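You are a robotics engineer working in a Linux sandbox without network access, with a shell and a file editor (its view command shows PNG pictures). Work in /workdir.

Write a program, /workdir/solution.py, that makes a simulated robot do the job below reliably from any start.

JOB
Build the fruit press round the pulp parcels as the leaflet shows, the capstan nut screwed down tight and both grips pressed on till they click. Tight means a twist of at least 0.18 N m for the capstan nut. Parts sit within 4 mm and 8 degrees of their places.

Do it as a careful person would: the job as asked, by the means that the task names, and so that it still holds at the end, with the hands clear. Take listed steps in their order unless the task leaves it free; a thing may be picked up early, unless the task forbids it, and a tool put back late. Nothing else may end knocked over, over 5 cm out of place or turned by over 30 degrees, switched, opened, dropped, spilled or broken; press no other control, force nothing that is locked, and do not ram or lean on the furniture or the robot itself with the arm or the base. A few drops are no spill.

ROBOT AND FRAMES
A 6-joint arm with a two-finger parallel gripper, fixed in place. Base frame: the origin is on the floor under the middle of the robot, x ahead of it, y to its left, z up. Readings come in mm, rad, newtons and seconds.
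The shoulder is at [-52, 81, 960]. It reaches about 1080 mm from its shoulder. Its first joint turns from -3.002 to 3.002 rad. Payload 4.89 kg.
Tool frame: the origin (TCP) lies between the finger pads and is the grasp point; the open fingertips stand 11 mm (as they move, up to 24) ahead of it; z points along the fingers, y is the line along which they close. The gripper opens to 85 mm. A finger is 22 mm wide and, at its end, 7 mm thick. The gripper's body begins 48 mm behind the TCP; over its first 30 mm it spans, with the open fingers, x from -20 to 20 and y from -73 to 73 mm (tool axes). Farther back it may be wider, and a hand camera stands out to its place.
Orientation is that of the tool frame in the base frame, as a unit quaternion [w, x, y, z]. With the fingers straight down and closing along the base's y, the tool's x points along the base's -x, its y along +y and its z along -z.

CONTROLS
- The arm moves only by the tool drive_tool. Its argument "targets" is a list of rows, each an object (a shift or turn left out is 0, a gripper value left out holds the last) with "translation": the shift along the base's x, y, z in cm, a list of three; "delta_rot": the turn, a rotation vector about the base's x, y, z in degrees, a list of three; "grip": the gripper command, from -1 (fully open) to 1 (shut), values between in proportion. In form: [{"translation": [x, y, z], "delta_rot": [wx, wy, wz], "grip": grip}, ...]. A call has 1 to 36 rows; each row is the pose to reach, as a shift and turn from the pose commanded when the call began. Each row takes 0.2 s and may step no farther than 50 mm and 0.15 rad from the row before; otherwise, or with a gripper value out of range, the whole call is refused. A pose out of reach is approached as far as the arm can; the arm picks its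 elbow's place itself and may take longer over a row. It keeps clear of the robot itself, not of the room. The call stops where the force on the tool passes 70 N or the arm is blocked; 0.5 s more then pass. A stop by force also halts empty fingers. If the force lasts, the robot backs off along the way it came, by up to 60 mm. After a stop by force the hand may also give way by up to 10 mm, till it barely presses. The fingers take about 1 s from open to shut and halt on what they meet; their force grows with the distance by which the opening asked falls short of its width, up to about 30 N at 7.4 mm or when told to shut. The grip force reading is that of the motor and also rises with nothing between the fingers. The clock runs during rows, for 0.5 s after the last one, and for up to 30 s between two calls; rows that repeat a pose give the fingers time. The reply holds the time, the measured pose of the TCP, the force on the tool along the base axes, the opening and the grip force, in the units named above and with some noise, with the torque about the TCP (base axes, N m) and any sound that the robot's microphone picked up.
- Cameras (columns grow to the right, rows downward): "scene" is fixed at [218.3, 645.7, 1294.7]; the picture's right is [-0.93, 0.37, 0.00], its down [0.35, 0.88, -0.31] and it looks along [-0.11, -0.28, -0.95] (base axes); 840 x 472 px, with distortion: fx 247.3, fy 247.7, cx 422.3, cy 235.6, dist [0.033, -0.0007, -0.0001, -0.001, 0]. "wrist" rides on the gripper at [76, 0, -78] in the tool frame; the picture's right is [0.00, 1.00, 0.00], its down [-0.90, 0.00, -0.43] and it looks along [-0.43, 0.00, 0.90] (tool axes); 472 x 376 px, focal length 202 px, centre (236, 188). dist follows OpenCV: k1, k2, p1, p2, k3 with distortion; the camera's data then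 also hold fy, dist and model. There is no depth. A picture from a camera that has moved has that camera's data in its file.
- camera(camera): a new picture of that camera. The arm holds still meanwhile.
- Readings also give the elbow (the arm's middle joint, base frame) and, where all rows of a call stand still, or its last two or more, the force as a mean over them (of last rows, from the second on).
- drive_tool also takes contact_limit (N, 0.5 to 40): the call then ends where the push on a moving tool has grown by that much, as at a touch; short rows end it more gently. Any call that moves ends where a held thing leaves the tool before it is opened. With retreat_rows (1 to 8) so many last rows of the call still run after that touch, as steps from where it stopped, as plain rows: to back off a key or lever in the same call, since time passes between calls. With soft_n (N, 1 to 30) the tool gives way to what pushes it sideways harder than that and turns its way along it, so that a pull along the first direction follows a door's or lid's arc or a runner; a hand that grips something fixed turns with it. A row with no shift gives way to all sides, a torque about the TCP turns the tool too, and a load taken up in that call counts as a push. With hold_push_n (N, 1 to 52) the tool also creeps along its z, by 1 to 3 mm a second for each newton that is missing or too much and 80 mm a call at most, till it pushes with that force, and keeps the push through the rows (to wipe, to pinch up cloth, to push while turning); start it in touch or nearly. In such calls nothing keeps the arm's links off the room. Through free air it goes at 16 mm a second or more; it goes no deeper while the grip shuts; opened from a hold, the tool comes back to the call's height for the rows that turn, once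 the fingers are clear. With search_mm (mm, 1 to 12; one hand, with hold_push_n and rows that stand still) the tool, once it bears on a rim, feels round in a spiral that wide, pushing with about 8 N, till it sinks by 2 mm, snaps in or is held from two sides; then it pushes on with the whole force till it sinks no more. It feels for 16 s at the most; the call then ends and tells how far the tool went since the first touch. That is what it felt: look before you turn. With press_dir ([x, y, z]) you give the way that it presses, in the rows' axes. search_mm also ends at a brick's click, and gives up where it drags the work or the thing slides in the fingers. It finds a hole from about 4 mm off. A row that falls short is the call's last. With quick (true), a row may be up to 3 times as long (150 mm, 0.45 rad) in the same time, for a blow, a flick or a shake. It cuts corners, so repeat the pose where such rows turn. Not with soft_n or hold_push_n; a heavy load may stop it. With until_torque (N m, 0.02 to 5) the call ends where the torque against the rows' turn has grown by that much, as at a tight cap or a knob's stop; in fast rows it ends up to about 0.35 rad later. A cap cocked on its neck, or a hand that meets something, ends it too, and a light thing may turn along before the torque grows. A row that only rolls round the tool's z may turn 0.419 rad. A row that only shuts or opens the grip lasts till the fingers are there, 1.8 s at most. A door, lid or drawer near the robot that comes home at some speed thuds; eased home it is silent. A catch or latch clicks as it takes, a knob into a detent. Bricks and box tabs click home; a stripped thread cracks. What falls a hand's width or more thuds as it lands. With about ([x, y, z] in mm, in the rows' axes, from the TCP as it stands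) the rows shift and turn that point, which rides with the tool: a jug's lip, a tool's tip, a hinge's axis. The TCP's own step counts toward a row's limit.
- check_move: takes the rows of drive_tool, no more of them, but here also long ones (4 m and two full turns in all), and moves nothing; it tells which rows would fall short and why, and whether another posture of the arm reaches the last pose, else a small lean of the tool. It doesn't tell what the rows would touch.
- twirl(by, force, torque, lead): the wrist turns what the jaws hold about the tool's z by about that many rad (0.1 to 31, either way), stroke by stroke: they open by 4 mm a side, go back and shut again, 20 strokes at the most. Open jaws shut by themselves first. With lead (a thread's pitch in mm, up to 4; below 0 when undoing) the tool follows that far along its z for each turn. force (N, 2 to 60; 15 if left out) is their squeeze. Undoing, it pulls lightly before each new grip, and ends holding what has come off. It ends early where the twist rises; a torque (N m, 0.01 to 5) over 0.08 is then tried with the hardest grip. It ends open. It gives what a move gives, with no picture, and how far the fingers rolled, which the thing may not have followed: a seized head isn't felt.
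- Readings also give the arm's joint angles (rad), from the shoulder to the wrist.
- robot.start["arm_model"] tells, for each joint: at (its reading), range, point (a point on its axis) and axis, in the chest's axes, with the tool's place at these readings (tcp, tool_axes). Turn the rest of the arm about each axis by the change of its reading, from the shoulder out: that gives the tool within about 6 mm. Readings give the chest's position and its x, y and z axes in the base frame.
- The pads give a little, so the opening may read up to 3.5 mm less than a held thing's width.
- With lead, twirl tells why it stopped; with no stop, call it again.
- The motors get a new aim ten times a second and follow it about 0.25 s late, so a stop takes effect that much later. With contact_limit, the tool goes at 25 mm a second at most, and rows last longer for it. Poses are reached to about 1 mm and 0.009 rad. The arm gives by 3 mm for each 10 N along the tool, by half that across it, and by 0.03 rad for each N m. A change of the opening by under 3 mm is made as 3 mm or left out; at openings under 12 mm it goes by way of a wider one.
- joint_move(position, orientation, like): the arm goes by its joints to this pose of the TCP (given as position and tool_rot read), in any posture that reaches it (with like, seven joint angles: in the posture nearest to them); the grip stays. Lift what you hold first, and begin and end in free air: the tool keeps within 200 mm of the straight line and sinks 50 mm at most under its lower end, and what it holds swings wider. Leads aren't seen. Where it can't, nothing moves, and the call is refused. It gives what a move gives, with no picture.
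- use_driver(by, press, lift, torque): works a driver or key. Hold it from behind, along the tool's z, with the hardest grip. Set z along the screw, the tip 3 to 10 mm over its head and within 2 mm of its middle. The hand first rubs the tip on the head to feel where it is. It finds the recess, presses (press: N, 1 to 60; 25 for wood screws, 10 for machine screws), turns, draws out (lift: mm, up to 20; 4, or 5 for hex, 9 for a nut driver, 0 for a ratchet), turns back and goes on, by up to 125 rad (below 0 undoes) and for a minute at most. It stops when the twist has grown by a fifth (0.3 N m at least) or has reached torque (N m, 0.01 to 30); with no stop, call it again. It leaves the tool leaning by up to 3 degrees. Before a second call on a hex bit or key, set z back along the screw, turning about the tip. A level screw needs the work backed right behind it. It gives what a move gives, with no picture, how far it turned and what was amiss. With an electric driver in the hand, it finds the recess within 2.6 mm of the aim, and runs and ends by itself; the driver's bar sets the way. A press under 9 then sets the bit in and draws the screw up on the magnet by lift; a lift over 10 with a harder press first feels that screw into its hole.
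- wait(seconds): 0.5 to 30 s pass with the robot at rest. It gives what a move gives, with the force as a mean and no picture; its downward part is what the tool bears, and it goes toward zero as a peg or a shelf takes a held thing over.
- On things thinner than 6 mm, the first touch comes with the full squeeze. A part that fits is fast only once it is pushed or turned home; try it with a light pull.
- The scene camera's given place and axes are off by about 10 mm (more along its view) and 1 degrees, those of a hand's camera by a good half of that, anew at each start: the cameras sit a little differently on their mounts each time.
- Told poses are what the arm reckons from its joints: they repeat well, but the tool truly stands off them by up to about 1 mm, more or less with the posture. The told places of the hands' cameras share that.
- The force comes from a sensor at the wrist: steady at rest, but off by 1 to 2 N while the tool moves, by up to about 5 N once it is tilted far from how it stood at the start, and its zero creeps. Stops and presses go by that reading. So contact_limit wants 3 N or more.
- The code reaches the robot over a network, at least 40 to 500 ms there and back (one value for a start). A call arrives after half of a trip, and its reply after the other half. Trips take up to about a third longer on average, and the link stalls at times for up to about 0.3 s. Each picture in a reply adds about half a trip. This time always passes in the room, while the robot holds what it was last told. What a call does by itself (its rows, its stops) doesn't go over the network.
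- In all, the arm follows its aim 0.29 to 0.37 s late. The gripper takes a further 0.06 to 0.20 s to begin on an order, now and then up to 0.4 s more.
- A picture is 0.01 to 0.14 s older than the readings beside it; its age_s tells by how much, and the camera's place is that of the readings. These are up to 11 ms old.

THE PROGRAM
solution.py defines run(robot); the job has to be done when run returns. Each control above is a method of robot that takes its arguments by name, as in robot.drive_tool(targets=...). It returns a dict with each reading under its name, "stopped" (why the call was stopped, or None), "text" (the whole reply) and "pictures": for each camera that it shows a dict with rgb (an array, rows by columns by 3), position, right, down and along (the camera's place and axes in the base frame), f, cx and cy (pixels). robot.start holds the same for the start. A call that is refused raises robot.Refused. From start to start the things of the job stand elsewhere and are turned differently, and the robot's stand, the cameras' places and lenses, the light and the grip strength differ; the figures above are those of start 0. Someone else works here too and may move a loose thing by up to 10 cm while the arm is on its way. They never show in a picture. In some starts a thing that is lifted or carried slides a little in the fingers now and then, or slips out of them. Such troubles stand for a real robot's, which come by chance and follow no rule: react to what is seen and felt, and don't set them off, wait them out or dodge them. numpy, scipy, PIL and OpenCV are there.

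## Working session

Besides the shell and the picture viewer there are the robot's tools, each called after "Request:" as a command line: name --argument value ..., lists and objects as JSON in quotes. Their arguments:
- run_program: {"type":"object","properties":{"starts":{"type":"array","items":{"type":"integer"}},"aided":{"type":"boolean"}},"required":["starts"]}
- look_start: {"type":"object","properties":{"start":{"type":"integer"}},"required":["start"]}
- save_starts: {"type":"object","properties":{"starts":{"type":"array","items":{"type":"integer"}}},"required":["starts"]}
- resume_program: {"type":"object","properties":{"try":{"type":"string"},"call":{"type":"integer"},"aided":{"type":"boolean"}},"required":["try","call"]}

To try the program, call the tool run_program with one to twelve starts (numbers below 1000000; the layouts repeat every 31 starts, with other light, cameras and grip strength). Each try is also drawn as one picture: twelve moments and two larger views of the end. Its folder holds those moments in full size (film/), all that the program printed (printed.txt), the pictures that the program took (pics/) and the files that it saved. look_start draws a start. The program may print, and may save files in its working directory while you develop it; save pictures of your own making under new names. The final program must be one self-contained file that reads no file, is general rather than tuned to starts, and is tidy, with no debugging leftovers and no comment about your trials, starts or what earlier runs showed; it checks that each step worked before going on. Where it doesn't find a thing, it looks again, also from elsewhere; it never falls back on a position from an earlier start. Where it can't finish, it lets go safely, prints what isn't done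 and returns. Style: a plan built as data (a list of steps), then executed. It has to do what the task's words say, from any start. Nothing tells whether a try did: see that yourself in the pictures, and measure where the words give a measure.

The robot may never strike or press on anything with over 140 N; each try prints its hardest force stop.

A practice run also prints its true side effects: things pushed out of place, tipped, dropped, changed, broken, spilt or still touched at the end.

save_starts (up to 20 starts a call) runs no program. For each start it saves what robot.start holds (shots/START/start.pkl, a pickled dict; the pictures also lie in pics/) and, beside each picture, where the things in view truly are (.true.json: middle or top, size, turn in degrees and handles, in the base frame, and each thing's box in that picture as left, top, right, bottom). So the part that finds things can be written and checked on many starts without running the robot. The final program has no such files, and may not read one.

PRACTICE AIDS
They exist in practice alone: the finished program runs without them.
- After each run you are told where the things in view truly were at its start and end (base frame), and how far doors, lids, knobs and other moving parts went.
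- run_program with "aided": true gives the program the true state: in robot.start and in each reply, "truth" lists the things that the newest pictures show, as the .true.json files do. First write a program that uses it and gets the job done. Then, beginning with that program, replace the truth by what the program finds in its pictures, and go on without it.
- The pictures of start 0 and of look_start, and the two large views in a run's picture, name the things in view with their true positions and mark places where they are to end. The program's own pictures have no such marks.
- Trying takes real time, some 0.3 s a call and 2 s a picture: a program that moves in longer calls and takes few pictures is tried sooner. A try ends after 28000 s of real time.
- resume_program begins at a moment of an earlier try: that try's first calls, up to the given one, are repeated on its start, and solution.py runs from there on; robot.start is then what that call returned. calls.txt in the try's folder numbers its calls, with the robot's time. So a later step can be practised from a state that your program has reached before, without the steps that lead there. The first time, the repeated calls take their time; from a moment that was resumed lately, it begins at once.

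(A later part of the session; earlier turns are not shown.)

```bash
cd /workdir; cat src/e_arm.py; cat src/z_debug.py | head -60 | cut -c1-220
```

```text
# ---------------------------------------------------------------- the arm

SHOULDER = np.array([60.0, 0.0, 960.0])
UPPER_ARM, FOREARM, WRIST_SIDE, WRIST_LINK, TOOL_LENGTH = 425.0, 392.0, 134.0, 100.0, 242.0
ROLL_LIMIT, FARTHEST, CARRYING_LEAN = 2.92, 1150.0, 9 * DEG
FINGERS_DOWN = turn(y=np.pi)


class Trouble(Exception):
    """A step can't be done."""


class Setback(Trouble):
    """Something went wrong that another go may mend."""


def wrist_axes(position, pointing):
    """The wrist's centre, the axis of the lifting joints and the wrist's middle link, for a TCP and finger direction."""
    centre = position - TOOL_LENGTH * pointing
    x, y, _ = centre - SHOULDER
    swivel = np.arctan2(y, x) - np.arcsin(min(1.0, WRIST_SIDE / np.hypot(x, y)))
    side = np.array([-np.sin(swivel), np.cos(swivel), 0.0])
    link = np.cross(pointing, side)
    return centre, side, link / norm(link)


class Posture:
    """How the arm stands, elbow up, with the tool at a pose."""

    def __init__(self, tool):
        centre, side, link = wrist_axes(tool[:3, 3], tool[:3, 2])
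        wrist = centre - WRIST_LINK * link - WRIST_SIDE * side
        span = norm(wrist - SHOULDER)
        self.roll = np.arctan2(np.cross(-link, tool[:3, 0]) @ tool[:3, 2], -link @ tool[:3, 0])
        self.slack = UPPER_ARM + FOREARM - span
        self.possible = self.slack > 2.5 and span > 235 and abs(self.roll) < ROLL_LIMIT and abs(tool[:3, 2] @ side) < 0.86
        out = (wrist - SHOULDER) / span
        ahead = (span ** 2 + UPPER_ARM ** 2 - FOREARM ** 2) / (2 * span)
        elbow = SHOULDER + ahead * out + np.sqrt(max(0.0, UPPER_ARM ** 2 - ahead ** 2)) * np.cross(out, side)
        corner = wrist + WRIST_SIDE * side
        self.links = [(elbow + 3 * side, wrist + 3 * side, 65), (wrist, corner, 44), (corner - 30 * link, centre, 43),
                      (elbow, elbow + 150 * side, 70)]


def bearing(point):
    return np.arctan2(point[1] - SHOULDER[1], point[0] - SHOULDER[0])


def distance_out(point):
    return norm(np.asarray(point)[:2] - SHOULDER[:2])


def polar(angle, radius, z):
    return np.array([SHOULDER[0] + radius * np.cos(angle), radius * np.sin(angle), z])


def hand_pose(point, yaw, tilt=0.0):
    """The tool at a point, its camera on the side away from yaw, its fingers tilted towards yaw."""
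    return shift(*point) @ turn(z=yaw) @ turn(y=-tilt) @ FINGERS_DOWN


def raised(pose, by):
    return shift(z=by) @ pose


def within_reach(pose, lean=0.0):
    """The pose, its fingers leant outwards by up to this angle and then drawn in, as far as the arm's reach asks."""
    for _ in range(16):
        lack = 2.7 - Posture(pose).slack
        if lack < 0.1:
            break
        out, angle = unit((pose[:3, 3] - SHOULDER) * (1, 1, 0)), min(lean, lack / TOOL_LENGTH)
        pose = (about(pose[:3, 3], turn(*angle * np.cross(out, UP))) if angle else shift(*-lack * out)) @ pose
        lean -= angle
    return pose


def path(start, end, step=45.0):
    """Poses from start to end that swing round the robot and keep the last joint within its range."""
    ends = [np.array([bearing(pose[:3, 3]), distance_out(pose[:3, 3]), pose[2, 3], *pose[:3, 2], Posture(pose).roll])
            for pose in (start, end)]

    def at(share):
        blend = ends[0] + share * (ends[1] - ends[0])
        pose = shift(*polar(*blend[:3]))
        pointing = blend[3:6] / norm(blend[3:6])
        link = wrist_axes(pose[:3, 3], pointing)[2]
        pose[:3, :3] = np.c_[-link, np.cross(link, pointing), pointing]
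        return within_reach(pose @ turn(z=blend[6]))

    probes = [at(share) for share in np.linspace(0, 1, 9)]
    rows = 8 * max(max(norm(a[:3, 3] - b[:3, 3]) / step, norm(rotvec(inverse(a) @ b)) / 0.125)
                   for a, b in zip(probes, probes[1:]))
    count = max(1, int(np.ceil(rows)))
    return [at((i + 1) / count) for i in range(count)]


class Arm:
    """The robot's controls in terms of poses, with the latest readings."""

    def __init__(self, robot):
        self.robot = robot
        self.mount_error, self.clicks, self.dropped = np.eye(4), 0, False
        self.read(robot.start)
        self.aim, self.doubt, self.asked_opening = self.tool, 1.0, self.opening
        self.mounts = [inverse(self.tool) @ View(robot.start["pictures"]["wrist"], self.tool, self.opening).told]

    def read(self, reply):
        w, x, y, z = reply["tool_rot"]
        self.tool = shift(*reply["position"])
        self.tool[:3, :3] = Rotation.from_quat([x, y, z, w]).as_matrix()
        text = reply.get("text", "")
        self.opening = reply["opening"]
        self.stopped = reply.get("stopped") or ("the arm leant on something" if "leant on" in text else None)
        self.clicks += bool(re.search(r"heard:.*(snap|click)", text))
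        self.dropped |= "left the tool" in (self.stopped or "")

    @property
    def gripping(self):
        return self.opening > self.asked_opening + 2.5

    @property
    def mount(self):
        """The camera's told pose in the tool frame, averaged to get rid of the readings' rounding."""
        return mean_pose(self.mounts)

    def look(self):
        """Takes a picture, and up to two more if it is burnt out."""
        pictures = []
        while len(pictures) < 3 and all(burnt_out(picture) > 0.16 for picture in pictures):
            pictures.append(self.robot.camera(camera="wrist")["pictures"]["wrist"])
        view = View(min(pictures, key=burnt_out), self.tool, self.opening)
        if len(self.mounts) < 20:
            self.mounts.append(inverse(self.tool) @ view.told)
        self.tool = view.tool = view.told @ inverse(self.mount)
        view.camera = view.told @ self.mount_error
        return view

    def follow(self, poses, opening=None, **options):
        """Drives through the poses; tells whether it got to the last one."""
        for first in range(0, len(poses), 36):
            batch = poses[first:first + 36]
            rows = [{"translation": ((pose[:3, 3] - self.aim[:3, 3]) / 10).tolist(),
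                     "delta_rot": (rotvec(pose @ inverse(self.aim)) / DEG).tolist()} for pose in batch]
            if opening is not None:
                rows[0]["grip"], self.asked_opening = float(np.clip(1 - opening / 42.5, -1, 1)), opening
            try:
                self.read(self.robot.drive_tool(targets=rows, **options))
            except self.robot.Refused as refusal:
                raise Setback(f"a move was refused: {refusal}") from refusal
            if self.stopped:
                self.forget_aim(batch[0] if norm(rotvec(inverse(batch[0]) @ batch[-1])) < 0.02 else self.tool)
                return False
            self.aim = batch[-1]
        return True

    def forget_aim(self, turned_like=None):
        """After a stop, takes the measured place for the commanded one."""
        self.aim, self.doubt = (self.tool if turned_like is None else turned_like).copy(), 4.0
        self.aim[:3, 3] = self.tool[:3, 3]

    def move(self, *targets, opening=None, step=45.0):
        """Goes through free air to each target in turn."""
        poses = [self.aim]
        for target in targets:
            poses += path(poses[-1], target, step)
        if not self.follow(poses[1:], opening):
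            raise Setback("the arm was stopped: " + self.stopped)
        gain = max(0.15, self.doubt / (self.doubt + 1))
        offset = inverse(self.aim) @ self.tool
        self.aim, self.doubt = self.aim @ twist(gain * np.r_[offset[:3, 3], rotvec(offset)]), gain

    def feel(self, target, limit, slow_start=0.0, slow_end=6.0):
        """Goes straight to the target, slowest at both ends; tells whether something pushed back on the way."""
        start, length = self.aim, norm(target[:3, 3] - self.aim[:3, 3])
        change, done, poses = rotvec(target @ inverse(start)), 0.0, []
        while done < length or not poses:
            done += 1.5 if done < slow_start or done > length - slow_end - 5 else 5.0
            share = min(1.0, done / max(length, 1e-6))
            poses.append(turn(*share * change) @ start)
            poses[-1][:3, 3] = start[:3, 3] + share * (target[:3, 3] - start[:3, 3])
        return not self.follow(poses, contact_limit=limit)

    def press_down(self, force, **options):
        """Bears down with this force for a second, or for as long as a search takes."""
        before = self.aim
        self.follow([before] * 5, hold_push_n=force, press_dir=[0, 0, -1], **options)
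        self.forget_aim(before)

    def twirl(self, **options):
        """Turns what is between the fingers; tells whether it got tight."""
        self.read(self.robot.twirl(**options))
        self.asked_opening = self.opening
        self.forget_aim()
        return "torque" in (self.stopped or "")

    def set_opening(self, opening):
        self.follow([self.aim], opening)

    def rest(self):
        self.read(self.robot.wait(seconds=0.5))

    def aimed_at(self, point, yaw, elevation, distance):
        """The tool pose from which the camera looks at the point, towards yaw and down by the elevation."""
        camera = shift(*point) @ turn(z=yaw) @ turn(y=elevation + np.pi / 2) @ turn(z=np.pi / 2) @ shift(z=-distance)
        return camera @ inverse(self.mount)


# ---- practice only
import os, pickle, sys, time
np.set_printoptions(suppress=True, linewidth=200, precision=1)
_D = dict(n=0, calls=0, robot=None, log=None, clock=0, truth=None, step=0, job=None)
def _log(*a):
    if _D['log'] is None: _D['log'] = open('log.txt', 'w')
    print('[%d %.0fs]' % (_D['calls'], _D['clock']), *a, file=_D['log'], flush=True)
class _R:
    def __init__(s, r): s.r = r; s.start = r.start; s.Refused = r.Refused
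    def __getattr__(s, name):
        def call(**k):
            o = getattr(s.r, name)(**k); _D['calls'] += 1; _D['clock'] = o.get('clock', _D['clock'])
            _D['F'] = o['wrist_force'][2] if 'wrist_force' in o else _D.get('F')
            if o.get('truth'): _D['truth'] = o['truth']
            if name == 'camera': _PICS.append(burnt_out(o['pictures'][k['camera']]))
            known = ('clock', 'position', 'tool_rot', 'wrist_force', 'ft_torque', 'opening', 'grasp_force', 'joint', 'elbow', 'chest', 'truth', 'taken')
            extra = [l for l in o['text'].split('\n') if not l.startswith(known)]
            if name != 'camera' and (extra or o['stopped'] or name != 'drive_tool' or len(k) > 1 or len(k['targets']) == 1):
                _log(' ', name, {a: b for a, b in k.items() if a != 'targets'}, 'z', o.get('position', [0] * 3)[2] if 'left the tool' not in o['text'] else o['position'], 'F', o.get('wrist_force'), 'T', o.get('ft_torque'
            return o
        return call
def _draw(entries, tag):
    ims = []
    for v in list({id(e[0]): e[0] for e in entries}.values())[:1]:
        im = cv2.resize(v.rgb[..., ::-1], None, fx=2, fy=2, interpolation=cv2.INTER_CUBIC)
        for w, cam, S, T, others in entries:
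            if w is v:
                for q in v.project(apply(T, S.points[v.visible(S, T, others)])) * 2 + .5: im[int(q[1]):int(q[1]) + 2, int(q[0]):int(q[0]) + 2] = (0, 255, 0)
        ims.append(im)
    os.makedirs('dbg', exist_ok=True); cv2.imwrite('dbg/%03d_%s.jpg' % (_D['calls'], tag), ims[0], [1, 92])
_fit = fit_edges
def fit_edges(scene, spread, reaches):
    x, a, n = _fit(scene, spread, reaches); _D['last'] = (scene, x, a, n); _D['best'] = max(_D.get('best', 0), a); _D['fits'] = _D.get('fits', 0) + 1; return x, a, n
def _six(T): return '%s %s' % (T[:3, 3].round(1), (rotvec(T) / DEG).round(1))
def _wrap(cls, name, after):
    f = getattr(cls, name)
    def g(*a, **k):
        pre = after(None, None, *a, **k); r = f(*a, **k); after(r, [pre], *a, **k); return r
    setattr(cls, name, g)
def _held(r, pre, s, view):
    if pre is None: _D['best'] = _D['fits'] = 0; return s.hold
    _log('held', s.held.kind, r, _six(inverse(PADS) @ s.hold @ inverse(pre[0]) @ PADS), 'ag %.2f n %d fits %d' % (_D['best'], _D['last'][3], _D['fits']), 'op', s.arm.opening, 'Fz', _D.get('F')); _draw([(view, view.camera
def _press(r, pre, s, view, *a):
    if pre is None: return s.axis
    sc, x, a, n = _D['last']; _log('press', (x[:4] * [1, 1, 1, 57.3]).round(1), 'ag %.2f n %d' % (a, n), 'own', (np.abs(np.r_[0, 0, 0, x[4:]].reshape(-1, 3)).max(0) * [1, 1, 57.3]).round(1)); _draw(sc(0 * x), 'press')
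def _on(r, pre, s, view, thing, *a):
    if pre is None: return thing.pose
    _log('onpress', thing.kind, 'ag %.2f n %d' % (r, _D['last'][3]), _six(inverse(s.axis) @ thing.pose), 'moved', (thing.pose - pre[0])[:3, 3].round(1)); _draw([(view, view.camera, thing.shape, thing.pose, screens(s.thin
_wrap(Scene, 'refit_on_press', _on)
def _init(s, *a): Exception.__init__(s, *a); _log('!!!!!', type(s).__name__, *a)
Trouble.__init__ = _init
def _low(r, pre, s, place):
    if pre is None: return inverse(s.scene.axis) @ place
    _log('lowered', s.scene.held.kind, (s.arm.tool @ s.scene.hold - s.scene.frame(SEATS[s.scene.held.kind].carrier) @ r)[:3, 3].round(1))
_wrap(Job, 'lower_into', _low)
def _re(r, pre, s, view, thing):
    if pre is None: return thing.pose
    _log('recheck', thing.kind, r, _six(inverse(pre[0]) @ thing.pose), 'ag %.2f' % refine([view], thing.kind, thing.pose, (1, 1, .1, .01), (1.5,))[1], 'at', thing.middle.round()); _draw([(view, view.camera, thing.shape, 
```

```bash
cd /workdir; cat src/f_plan.py
```

```text
# ---------------------------------------------------------------- grasps and free room

def along(*offsets):
    return [(shift(x=x), 0.04 * abs(x)) for x in offsets]


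STAVES = {k: shift(y=-40) @ turn(z=STAVE * k * DEG) @ shift(y=64.3) for k in range(-3, 4)}
# Where a part is held: its width there, the lowest and highest level for the pads, and the places with their costs.
HOLDS = {
    "disc": (24.8, 9.0, 36.0, along(0)),
    "parcel": (41.0, 30.0, 58.0, along(0, 12, -12, 24, -24, 27, -27)),
    "half": (10.0, 66.0, 85.0, [(STAVES[k], 1.5 * k * k) for k in range(-2, 3)]),
    "staple": (34.6, 35.5, 50.0, [(turn(z=np.pi / 2), 0.0)]),
    "board": (16.2, 14.0, 30.0, along(0, 12, -12, 17, -17, 24, -24)),
    "block": (24.0, 9.0, 24.0, along(0, 12, -12, 25, -25, 30, -30)),
    "plate": (31.8, 7.7, 18.0, along(0)),
    "nut": (29.4, 12.7, 28.0, along(0)),
    "grip": (23.4, 3.0, 18.0, [(inverse(LYING["grip"]) @ shift(y=-8) @ turn(z=np.pi / 2), 0.0)]),
}
# Where a part that has fallen can be pinched: a point between the pads, the closing direction and the width.
PINCHES = {
    "disc": [((0, 0, 22), LEFT, 24.8), ((48, 0, 1.75), UP, 3.5)],
    "parcel": [((x, -1, z), LEFT, 41.0) for x in (0, 22, -22) for z in (16, 42)]
    + [((0, y, 29), UP, 58.0) for y in (13, 0, -14)],
    "half": [(stave[:3, 3] + z * UP, stave[:3, 1], 10.0) for stave in STAVES.values() for z in (10, 42, 75)],
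    "staple": [((0, 0, 42), AHEAD, 34.6), ((0, 0, 42), LEFT, 7.2)],
    "board": [((x, 0, 22), LEFT, 16.2) for x in (0, 32, -32)] + [((x, 0, 5.7), LEFT, 56.0) for x in (10, -10)]
    + [((x, y, 5.7), UP, 11.5) for x, y in ((0, 21), (25, -20), (-25, -20), (46, -20), (-46, -20))] + [((0, 0, 17.5), UP, 35.0)],
    "block": [((x, 0, 12), closing, 23.7) for x in (0, 20, -20, 35, -35) for closing in (LEFT, UP)],
    "plate": [((0, 0, 12.5), LEFT, 31.8), ((33, 0, 3), UP, 5.9), ((0, 0, 3), LEFT, 84.0)],
    "nut": [((0, 0, 18), LEFT, 29.4), ((0, 0, 14), UP, 28.0)] + [((x, 0, 5), LEFT, 21.6) for x in (PIN_X, -PIN_X)]
    + [((x, 0, 5), closing, width) for x in (31, -31) for closing, width in ((LEFT, 13.8), (UP, ARM_TOP))],
    "grip": [((0, 0, 29), LEFT, 23.4), ((0, 0, 20.6), UP, 41.3)],
}
# The middle of the pads in the tool frame, and the same with z along the camera's line of sight.
PADS = shift(z=14.0)
SIGHT = PADS @ turn(y=-40 * DEG)
TILTS = (0, 14, -14, 28, -28, 38, -38, 46, -46, 55, -55)
PICK_PLAY, RELEASE_PLAY = 15.0, 8.0
# The room that each solid of the hand would like to have, and the least that the pads get on the table and on the press.
ELBOW_ROOM, AMPLE, SNUG = np.array(10 * [12.0] + 5 * [15.0]), 2.0, 0.5
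LIFTS = (0, 12, 28, 50, 80, 120)
LEVELS = (22, 45, 75, 105, 145, 185, 230, 290)
STRAIGHT_UP = np.zeros(3)
SLIGHT_LEAN, SLANTS, SWIVELS = 20 * DEG, (10, -10, 20, -20, 30, -30), (15, -15, 30, -30, 45, -45)
FLAT_STAPLE = shift(0, 25, 3.6) @ turn(x=np.pi / 2)
SKEWS = [(slant, 0) for slant in SLANTS] + [(0, swivel) for swivel in SWIVELS]

# A way to handle a part: the hand comes from the offset back, takes it at source @ grasp, draws it free by the offset
# out and brings it to the target.
Move = namedtuple("Move", "cost thing grasp width source target back out",
                  defaults=(np.inf, *5 * [None], STRAIGHT_UP, STRAIGHT_UP))


def cheapest(moves):
    return min(moves, key=lambda move: move.cost, default=Move())


def opened(width, play=PICK_PLAY):
    return min(85.0, width + play)


@lru_cache(maxsize=None)
def pad_corners(opening):
    return np.vstack(hand_solids(opening)[:2])


def tip_at(opening):
    return pad_corners(opening)[:, 2].max()


def lowest(tool, opening):
    """The height of the fingertips."""
    return apply(tool, pad_corners(opening))[:, 2].min()


def between_pads(points, opening, margin):
    """The y of those points in the tool frame that lie between the pads, or within the margin behind their faces."""
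    (x, y, z), tip = points.T, tip_at(round(opening, 1))
    return y[(np.abs(x) < 11) & (z < tip) & (z > tip - 38) & (np.abs(y) < opening / 2 + margin)]


@lru_cache(maxsize=None)
def grasps_of(kind):
    """The usual ways to hold a part, each as a cost, a tool pose in the part's frame and a width."""
    width, low, top, places = HOLDS[kind]
    tip, grasps = tip_at(width), []
    for tilt in TILTS:
        pose = hand_pose((0, 0, 0), 0.0, tilt * DEG)
        pad = apply(pose, [(x, 0, tip - z) for x in range(-11, 12, 2) for z in range(0, 39, 2)])
        lift = (low + 5 if kind == "half" and abs(tilt) > 30 else low) - pad[:, 2].min()
        touching = pad[pad[:, 2] + lift <= top, 0]
        pose = shift(-(touching.min() + touching.max()) / 2, 0, lift) @ pose
        sides = (0,) if kind in SYMMETRY and kind not in LYING else (0, np.pi)
        grasps += [(cost + abs(tilt) / 25 + 0.3 * (tilt < 0), place @ turn(z=side) @ pose, width)
                   for place, cost in places for side in sides]
    if kind == "grip":
        # A grip is best measured at a slant: side on, its distance is in doubt, and end on, its foot hardly shows.
        slants = [np.arcsin(abs((grasp @ SIGHT)[2, 2])) / DEG for _, grasp, _ in grasps]
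        return [(cost + abs(slant - 45) / 10, grasp, width) for slant, (cost, grasp, width) in zip(slants, grasps)]
    return grasps


def pinches_of(thing, table, skews=((0, 0),), depths=(9, 16)):
    """The ways to pinch a part just as it lies, in the same form; skews slant and swivel the closing direction."""
    grasps, skin = [], apply(thing.pose, thing.shape.skin)
    pinches = {(*apply(turned, point).round(6), *apply(turned, closing).round(6), width)
               for turned in alike(thing.kind, np.eye(4))[::2] for point, closing, width in PINCHES[thing.kind]}
    for (*pinch, width), (slant, swivel) in itertools.product(sorted(pinches), skews):
        cost = 0.03 * norm(pinch[:3] - thing.shape.centre_of_mass) + 3 * (width < 8) + abs(slant + swivel) / 6
        point, closing, tip = apply(thing.pose, pinch[:3]), thing.pose[:3, :3] @ pinch[3:], tip_at(width)
        if abs(closing[2]) > 0.7 and (swivel or (slant and width > 6)):
            continue
        closing = apply(turn(z=swivel * DEG) @ turn(*slant * DEG * unit(np.cross(closing, UP) + (1e-6, 0, 0))), closing)
        corners = np.vstack([hand_bulk(round(opening)).corners for opening in (width, opened(width))])
        upward = (UP - closing * closing[2]) / max(0.05, 1 - closing[2] ** 2)
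        for side, angle, deep in itertools.product((1, -1), np.arange(0, 360, 15) * DEG, depths):
            tool = shift(*point) @ inverse(levelling(side * closing)) @ turn(x=np.pi / 2) @ turn(y=angle) @ shift(z=deep - tip)
            tool = shift(*upward * max(0, table + 2.3 - apply(tool, corners)[:, 2].min())) @ tool
            x, _, z = apply(inverse(tool), point)
            inset = min(11 - abs(x), tip - z)
            if tool[2, 2] < -0.25 and inset > -1 and (not (slant or swivel) or awkwardness(tool) < np.inf):
                between = between_pads(apply(inverse(tool), skin), width, 15)
                low, high = (between.min(), between.max()) if (slant or swivel) and len(between) else (-width / 2, width / 2)
                grasps.append((cost + max(0, 10 - inset) / 4, inverse(thing.pose) @ tool @ shift(y=(low + high) / 2), high - low))
    return [entry for entry in grasps if entry[2] <= 84]


class Bulk:
    """Convex solids in one frame, packed for quick distance checks."""

    def __init__(self, solids):
        faces = [faces_of(solid) for solid in solids]
        self.starts = np.cumsum([0] + [len(some) for some in faces[:-1]])
        self.faces, self.corners = np.vstack(faces), np.vstack(solids)

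    def distances(self, points):
        return np.maximum.reduceat(points @ self.faces[:, :3].T + self.faces[:, 3], self.starts, 1).min(0)


@lru_cache(maxsize=None)
def hand_bulk(opening):
    return Bulk(hand_solids(opening))


@lru_cache(maxsize=None)
def part_bulk(kind):
    return Bulk(SHAPES[kind].solids)


def awkwardness(tool):
    """A cost for the arm's posture at this tool pose, infinite where it can't work there."""
    posture = Posture(tool)
    if not posture.possible or abs(posture.roll) > ROLL_LIMIT - 0.15 or tool[2, 2] > 0.01:
        return np.inf
    slack = min(posture.slack, Posture(raised(tool, 45)).slack)
    if slack < 6:
        return np.inf
    out, aside, _ = turn(z=-bearing(tool[:3, 3]))[:3, :3] @ tool[:3, 2]
    stretch = max(0, 30 - slack, 2 * (posture.slack - 545)) / 15
    return stretch + 4 * max(0, tool[2, 2] + 0.5) + 3 * max(0, -out) + abs(aside) + abs(posture.roll) / 8


def way_out(pose, back):
    """Poses on the way back by this offset and then up."""
    sideways = [shift(*share * back) @ pose for share in (0, 0.2, 0.45, 0.7) if back.any()]
    return sideways + [raised(shift(*back) @ pose, lift) for lift in LIFTS]


def withdrawal(kind, pose, grasp, opening):
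    """The offset by which the hand draws back from a part it has let go: level, where a finger lies under the part."""
    tool, skin = pose @ grasp, apply(pose, SHAPES[kind].skin[::2])
    slant, bulk = abs(tool[2, 1]), hand_bulk(round(opening))
    if slant < 0.12 and all(bulk.distances(apply(inverse(out), skin)).min() > 0 for out in way_out(tool, STRAIGHT_UP)[1:]):
        return STRAIGHT_UP
    return -45 * unit(tool[:3, 2] * (1, 1, slant < 0.6))


class Room:
    """The free room above the table, over the area that the parts are spread on."""

    def __init__(self, table, area, footprint, things):
        self.table, self.area, self.footprint, self.things = table, area, footprint, things
        self.clouds = [apply(thing.pose, thing.shape.skin) for thing in things]
        self.lows, self.highs = (np.array([pick(cloud, 0) for cloud in self.clouds]) for pick in (np.min, np.max))
        self.coarse = np.vstack([cloud[::9] for cloud in self.clouds])

    def only(self, things):
        return Room(self.table, self.area, self.footprint, things)

    def along_with(self, thing):
        return self.only(self.things + [thing])

    def gaps(self, pose, bulk):
        """How far each of the bulk's solids stays from the things."""
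        corners = apply(pose, bulk.corners)
        low, high = corners.min(0) - 16, corners.max(0) + 16
        close = [self.clouds[i] for i in np.flatnonzero(((self.highs > low) & (self.lows < high)).all(1))]
        points = np.vstack(close + [high])
        points = apply(inverse(pose), points[((points >= low) & (points <= high)).all(1)])
        within = ((points > bulk.corners.min(0) - 16) & (points < bulk.corners.max(0) + 16)).all(1)
        return bulk.distances(np.vstack([points[within], (0, 0, 1000)]))

    def arm_is_clear(self, tool, overhang=215.0):
        """Whether the arm's links miss the things and the table and stay about over the area."""
        for start, end, radius in Posture(tool).links:
            share = np.clip((self.coarse - start) @ (end - start) / ((end - start) @ (end - start)), 0, 1)
            if (min(norm(self.coarse - start - share[:, None] * (end - start)).min(),
                    start[2] - self.table - 8, end[2] - self.table - 8) < radius + 8
                    or depth_outside([self.area], start[None, :2])[0] > overhang):
                return False
        return True

    def crowding(self, tool, opening, least=AMPLE, back=STRAIGHT_UP):
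        """A cost for how near the hand comes to things at this pose and on its way out, infinite where it is too near."""
        bulk, drawn = hand_bulk(round(opening)), shift(*back) @ tool
        heights = apply(tool, bulk.corners)[:, 2] - self.table
        if (heights.min() < least or heights[bulk.corners[:, 2] < -45].min() < 8 or not self.arm_is_clear(tool)
                or (back.any() and not (Posture(drawn).possible and self.arm_is_clear(drawn)))):
            return np.inf
        gaps = np.inf
        for pose in way_out(tool, back):
            gaps = np.minimum(gaps, self.gaps(pose, bulk))
            if gaps[:2].min() < least or gaps[2:].min() < least + 2:
                return np.inf
        return (np.maximum(0, ELBOW_ROOM - gaps) ** 2).sum() / 36 + 3 * np.maximum(0, 2 - gaps).sum()

    def lifts_clear(self, kind, pose, grasp, opening, level):
        """Whether hand and part get straight up to this level, or stay clear where the arm's reach makes them give way."""
        bulks = (inverse(grasp), part_bulk(kind)), (np.eye(4), hand_bulk(round(opening)))
        for lift in np.arange(self.table + level - pose[2, 3], 30, -15):
            straight = raised(pose @ grasp, lift)
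            if Posture(straight).possible:
                break
            given = within_reach(straight, CARRYING_LEAN)
            if any(self.gaps(given @ at, bulk).min() < min(4, self.gaps(straight @ at, bulk).min() - 1) for at, bulk in bulks):
                return False
        return True

    def easiest(self, kind, poses, grasp, opening, bound=np.inf):
        """The cost and the part's pose among these at which the grasp is the easiest, the fingers closing level."""
        ranked = [(awkwardness(pose @ grasp), pose) for pose in poses if abs((pose @ grasp)[2, 1]) < 0.12]
        best = (bound, None)
        for cost, pose in sorted(ranked, key=lambda entry: entry[0]):
            if cost < best[0]:
                least, level = (SNUG, SPINDLE_TOP + 20) if pose[2, 3] > self.table + FLOOR - 5 else (AMPLE, 105)
                cost += self.crowding(pose @ grasp, opening, least)
                best = (cost, pose) if cost < best[0] and self.lifts_clear(kind, pose, grasp, opening, level) else best
        return best if best[1] is not None else (np.inf, None)

    def route(self, start, goal, bulk, loaded):
        """Poses on a clear way from start to goal; a load stays as low as it can."""
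        poses = [start] + path(start, goal, 30)
        bottoms = [apply(pose, bulk.corners)[:, 2].min() - self.table for pose in poses]
        needs = []
        for index, (pose, bottom) in enumerate(zip(poses, bottoms)):
            least = max(bottom, 105) if not loaded else 0 if 0 < index < len(poses) - 1 else bottom
            for level in np.unique(np.maximum(LEVELS, least)):
                lifted = within_reach(raised(pose, level - bottom), CARRYING_LEAN)
                if self.gaps(lifted, bulk).min() > 14 and self.arm_is_clear(raised(lifted, -6), np.inf):
                    break
            needs.append(level)
        levels = [min(max(needs[:index + 2]), max(needs[max(0, index - 1):])) for index in range(len(poses))]
        lifts = np.subtract(levels, bottoms)
        descent = [raised(goal, lift) for lift in np.arange(30, lifts[-1], 30)[::-1]]
        return [within_reach(pose, CARRYING_LEAN) for pose in [*map(raised, poses, lifts), *descent]] + [goal]

    def open_points(self, tree):
        """Points on the table within the footprint, the roomiest and handiest first."""
        points = np.array([polar(angle, radius, 0)[:2] for radius in range(500, 860, 15)
                           for angle in np.arange(-np.pi, np.pi, 15 / radius)])
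        points, taken = points[depth_outside([self.footprint], points) < 0], []
        rooms = np.minimum(tree.query(points)[0], 35 - depth_outside([self.footprint], points))
        for point in points[np.argsort(np.maximum(0, norm(points - SHOULDER[:2]) - 720) / 6 - rooms)]:
            if len(taken) < 14 and all(norm(point - other) > 40 for other in taken):
                taken.append(point)
        return taken

    @cached_property
    def clearings(self):
        """Open points, each with the room round it."""
        tree = cKDTree(self.coarse[:, :2])
        return [(point, tree.query(point)[0]) for point in self.open_points(tree)]

    def free_spots(self, kind, shunned=np.zeros((0, 2))):
        """Poses for a part on the free table top, the roomiest first."""
        tree, poses = cKDTree(np.vstack([self.coarse[:, :2], shunned])), []
        for point, yaw in itertools.product(self.open_points(tree), np.arange(0, 360, 20) * DEG):
            pose = shift(*point, self.table) @ turn(z=yaw) @ (FLAT_STAPLE if kind == "staple" else lying(kind))
            outline = apply(pose, SHAPES[kind].points)[:, :2]
            room = tree.query(outline)[0].min()
            if room > 14 and depth_outside([self.footprint], outline).max() < 0:
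                poses.append((room, pose))
        return [pose for _, pose in sorted(poses, key=lambda entry: -entry[0])]


# ---------------------------------------------------------------- ways to move a part

def best_transfer(room, thing, targets, grasps):
    """The easiest way to move a part to one of the target poses with a single grasp."""
    best = Move()
    for cost, grasp, width in sorted(grasps, key=lambda entry: entry[0]):
        taking, source = room.easiest(thing.kind, alike(thing.kind, thing.pose), grasp, opened(width), best.cost - cost)
        if source is not None:
            leaving, target = room.easiest(thing.kind, targets or [source], grasp, opened(width, RELEASE_PLAY), best.cost - cost - taking)
            if target is not None:
                best = Move(cost + taking + leaving, thing, grasp, width, source, target)
    return best


def best_detour(room, thing, grasps, spots, targets=(), onward=()):
    """The easiest way to move a part to one of the spots, from where it can go on to one of the targets, if any."""
    grasps = [entry for entry in grasps if best_transfer(room, thing, None, [entry]).thing]
    onward = [entry for entry in onward if room.easiest(thing.kind, targets, entry[1], opened(entry[2], RELEASE_PLAY))[1] is not None]
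    moves = []
    for spot in spots if grasps and (onward or not targets) else ():
        there = best_transfer(room, thing, alike(thing.kind, spot), grasps)
        rest = best_transfer(room, Thing(thing.kind, spot), targets, onward).cost if there.thing and targets else 0
        if there.cost + rest < np.inf:
            moves.append(there._replace(cost=there.cost + rest + gap(spot, thing.pose) / 150))
        if len(moves) == 10:
            break
    return cheapest(moves)


@lru_cache(maxsize=None)
def tipping(kind):
    """Directions in a part that may point up when it is let go, with how far it then leans at rest, and costs."""
    circle = prism(arc(1, 0, 357, 120), 0)
    ups = np.vstack([rests_of(kind), directions(1500), circle[:, [0, 2, 1]], circle[:, [2, 0, 1]]])
    rests = SHAPES[kind].settle(ups)
    leans = np.min([np.abs(np.arccos(np.clip(rests @ flip[2, :3], -1, 1)) - np.arccos(lying(kind)[2, 2]))
                    for flip in [np.eye(4)] + FLIPS.get(kind, [])], 0)
    margins = np.arccos(np.where(leans > leans[:, None] + 0.5, ups @ ups.T, -1).max(1).clip(-1, 1))
    heights = ((SHAPES[kind].centre_of_mass - SHAPES[kind].hull) @ rests.T).max(0)
    costs = leans * (9 + 0.25 * (heights - heights.min())) + 3 * norm(ups - rests) + 12 * np.maximum(0, 0.5 - margins)
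    return ups[margins > 0.14], leans[margins > 0.14], costs[margins > 0.14]


def best_attitude(kind, grasp, width):
    """How to hold a part over the table so that it drops nearest to upright: a cost, its lean at rest and its pose."""
    ups, leans, costs = tipping(kind)
    hand = hand_bulk(round(opened(width, RELEASE_PLAY))).corners
    floors = (apply(grasp, hand) @ ups.T - np.where(hand[:, 2:] < -45, 9, 3.5)).min(0)
    hull = SHAPES[kind].hull - SHAPES[kind].centre_of_mass
    heights = SHAPES[kind].hull @ ups.T
    bottoms = heights.min(0)
    drops, closing, pointing = np.maximum(0, bottoms - floors), ups @ grasp[:3, 1], ups @ grasp[:3, 2]
    costs = costs + drops * (0.2 + 0.5 * np.abs(closing)) + 2 * np.abs(closing) + 4 * np.maximum(0, pointing + 0.6)
    # A part that rests on the lower finger rolls off it, unless its weight is in line with the finger and its foot.
    finger = apply(grasp, np.outer(np.sign(closing), (0, -width / 2, 0))) - SHAPES[kind].centre_of_mass
    feet = np.ma.array(hull @ unit(np.cross(finger, ups)).T, mask=heights > bottoms + 0.5)
    costs += 0.7 * closing ** 2 * np.clip(np.maximum(feet.min(0), -feet.max(0)).data, 0, 15)
    costs[(pointing > -0.3) | (drops > 30)] = np.inf
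    best = costs.argmin()
    x, y, _ = apply(levelling(ups[best]), SHAPES[kind].middle)
    return costs[best], leans[best], shift(-x, -y, -min(bottoms[best], floors[best])) @ levelling(ups[best])


def best_release(room, thing, grasp, width):
    """A cost and the pose in which to let a part go; one that stays on its side has its top turned half to the robot."""
    cost, lean, attitude = best_attitude(thing.kind, grasp, width)
    ranked, opening = [], opened(width, RELEASE_PLAY)
    for (point, free), yaw in itertools.product(room.clearings[:10], np.arange(0, 360, 20) * DEG):
        pose = shift(*point, room.table) @ turn(z=yaw) @ attitude
        facing = abs(0.7 + pose[:2, 2] @ unit(point - SHOULDER[:2])) + 2 * near(pose, thing.pose, 150, 50 * DEG)
        ranked.append((awkwardness(pose @ grasp) + max(0, thing.shape.radius + 30 - free) / 8 + gap(pose, thing.pose) / 250
                       + max(0, distance_out(point) - 720) / 80 + 3 * (lean > 0.5) * facing, pose))
    for effort, pose in sorted(ranked, key=lambda entry: entry[0]) if cost < np.inf else ():
        if effort < np.inf and room.gaps(pose, part_bulk(thing.kind)).min() > 8:
            effort += room.crowding(pose @ grasp, opening, back=withdrawal(thing.kind, pose, grasp, opening))
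            if effort < np.inf:
                return cost + effort, pose
    return np.inf, None


def best_pinch(room, thing, pinches, targets=()):
    """The easiest way to get a fallen part to one of the targets, or else to stand it up on the table."""
    crowded, bulk, ranked, moves = room.along_with(thing), part_bulk(thing.kind), [], []
    jammed = min(-3, room.gaps(thing.pose, bulk).min() - 2)

    def comes_free(out):
        return all(room.gaps(pose, bulk).min() > jammed for pose in way_out(thing.pose, out))

    slides = [out for length in (35, 70) for out in prism(arc(length, 0, 330, 12), 4) if comes_free(out)]
    for cost, grasp, width in pinches:
        cost += awkwardness(thing.pose @ grasp)
        if cost < np.inf:
            leaving = min(awkwardness(pose @ grasp) for pose in targets) if targets else best_attitude(thing.kind, grasp, width)[0]
            ranked.append((cost + leaving, cost, grasp, width))
    for _, cost, grasp, width in sorted((entry for entry in ranked if entry[0] < np.inf), key=lambda entry: entry[0]):
        tool, least = thing.pose @ grasp, min(1.5, 84 - width)
        backs = (STRAIGHT_UP, -45 * tool[:3, 2], 4 * UP - 90 * unit(tool[:3, 2] * (1, 1, 0)))
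        takings = ((crowded.crowding(tool, opened(width), least, back), back) for back in backs)
        taking, back = next((entry for entry in takings if entry[0] < np.inf), (np.inf, None))
        if back is None:
            continue
        outs = (out for out in slides if room.crowding(tool, width, least, out) < np.inf)
        out = back if comes_free(back) else next(outs, None)
        if out is None:
            continue
        leaving, target = (room.easiest(thing.kind, targets, grasp, opened(width, RELEASE_PLAY)) if targets
                           else best_release(room, thing, grasp, width))
        if target is not None:
            moves.append(Move(cost + taking + leaving, thing, grasp, width, thing.pose, target, back, out))
        if len(moves) == 8:
            break
    return cheapest(moves)
```

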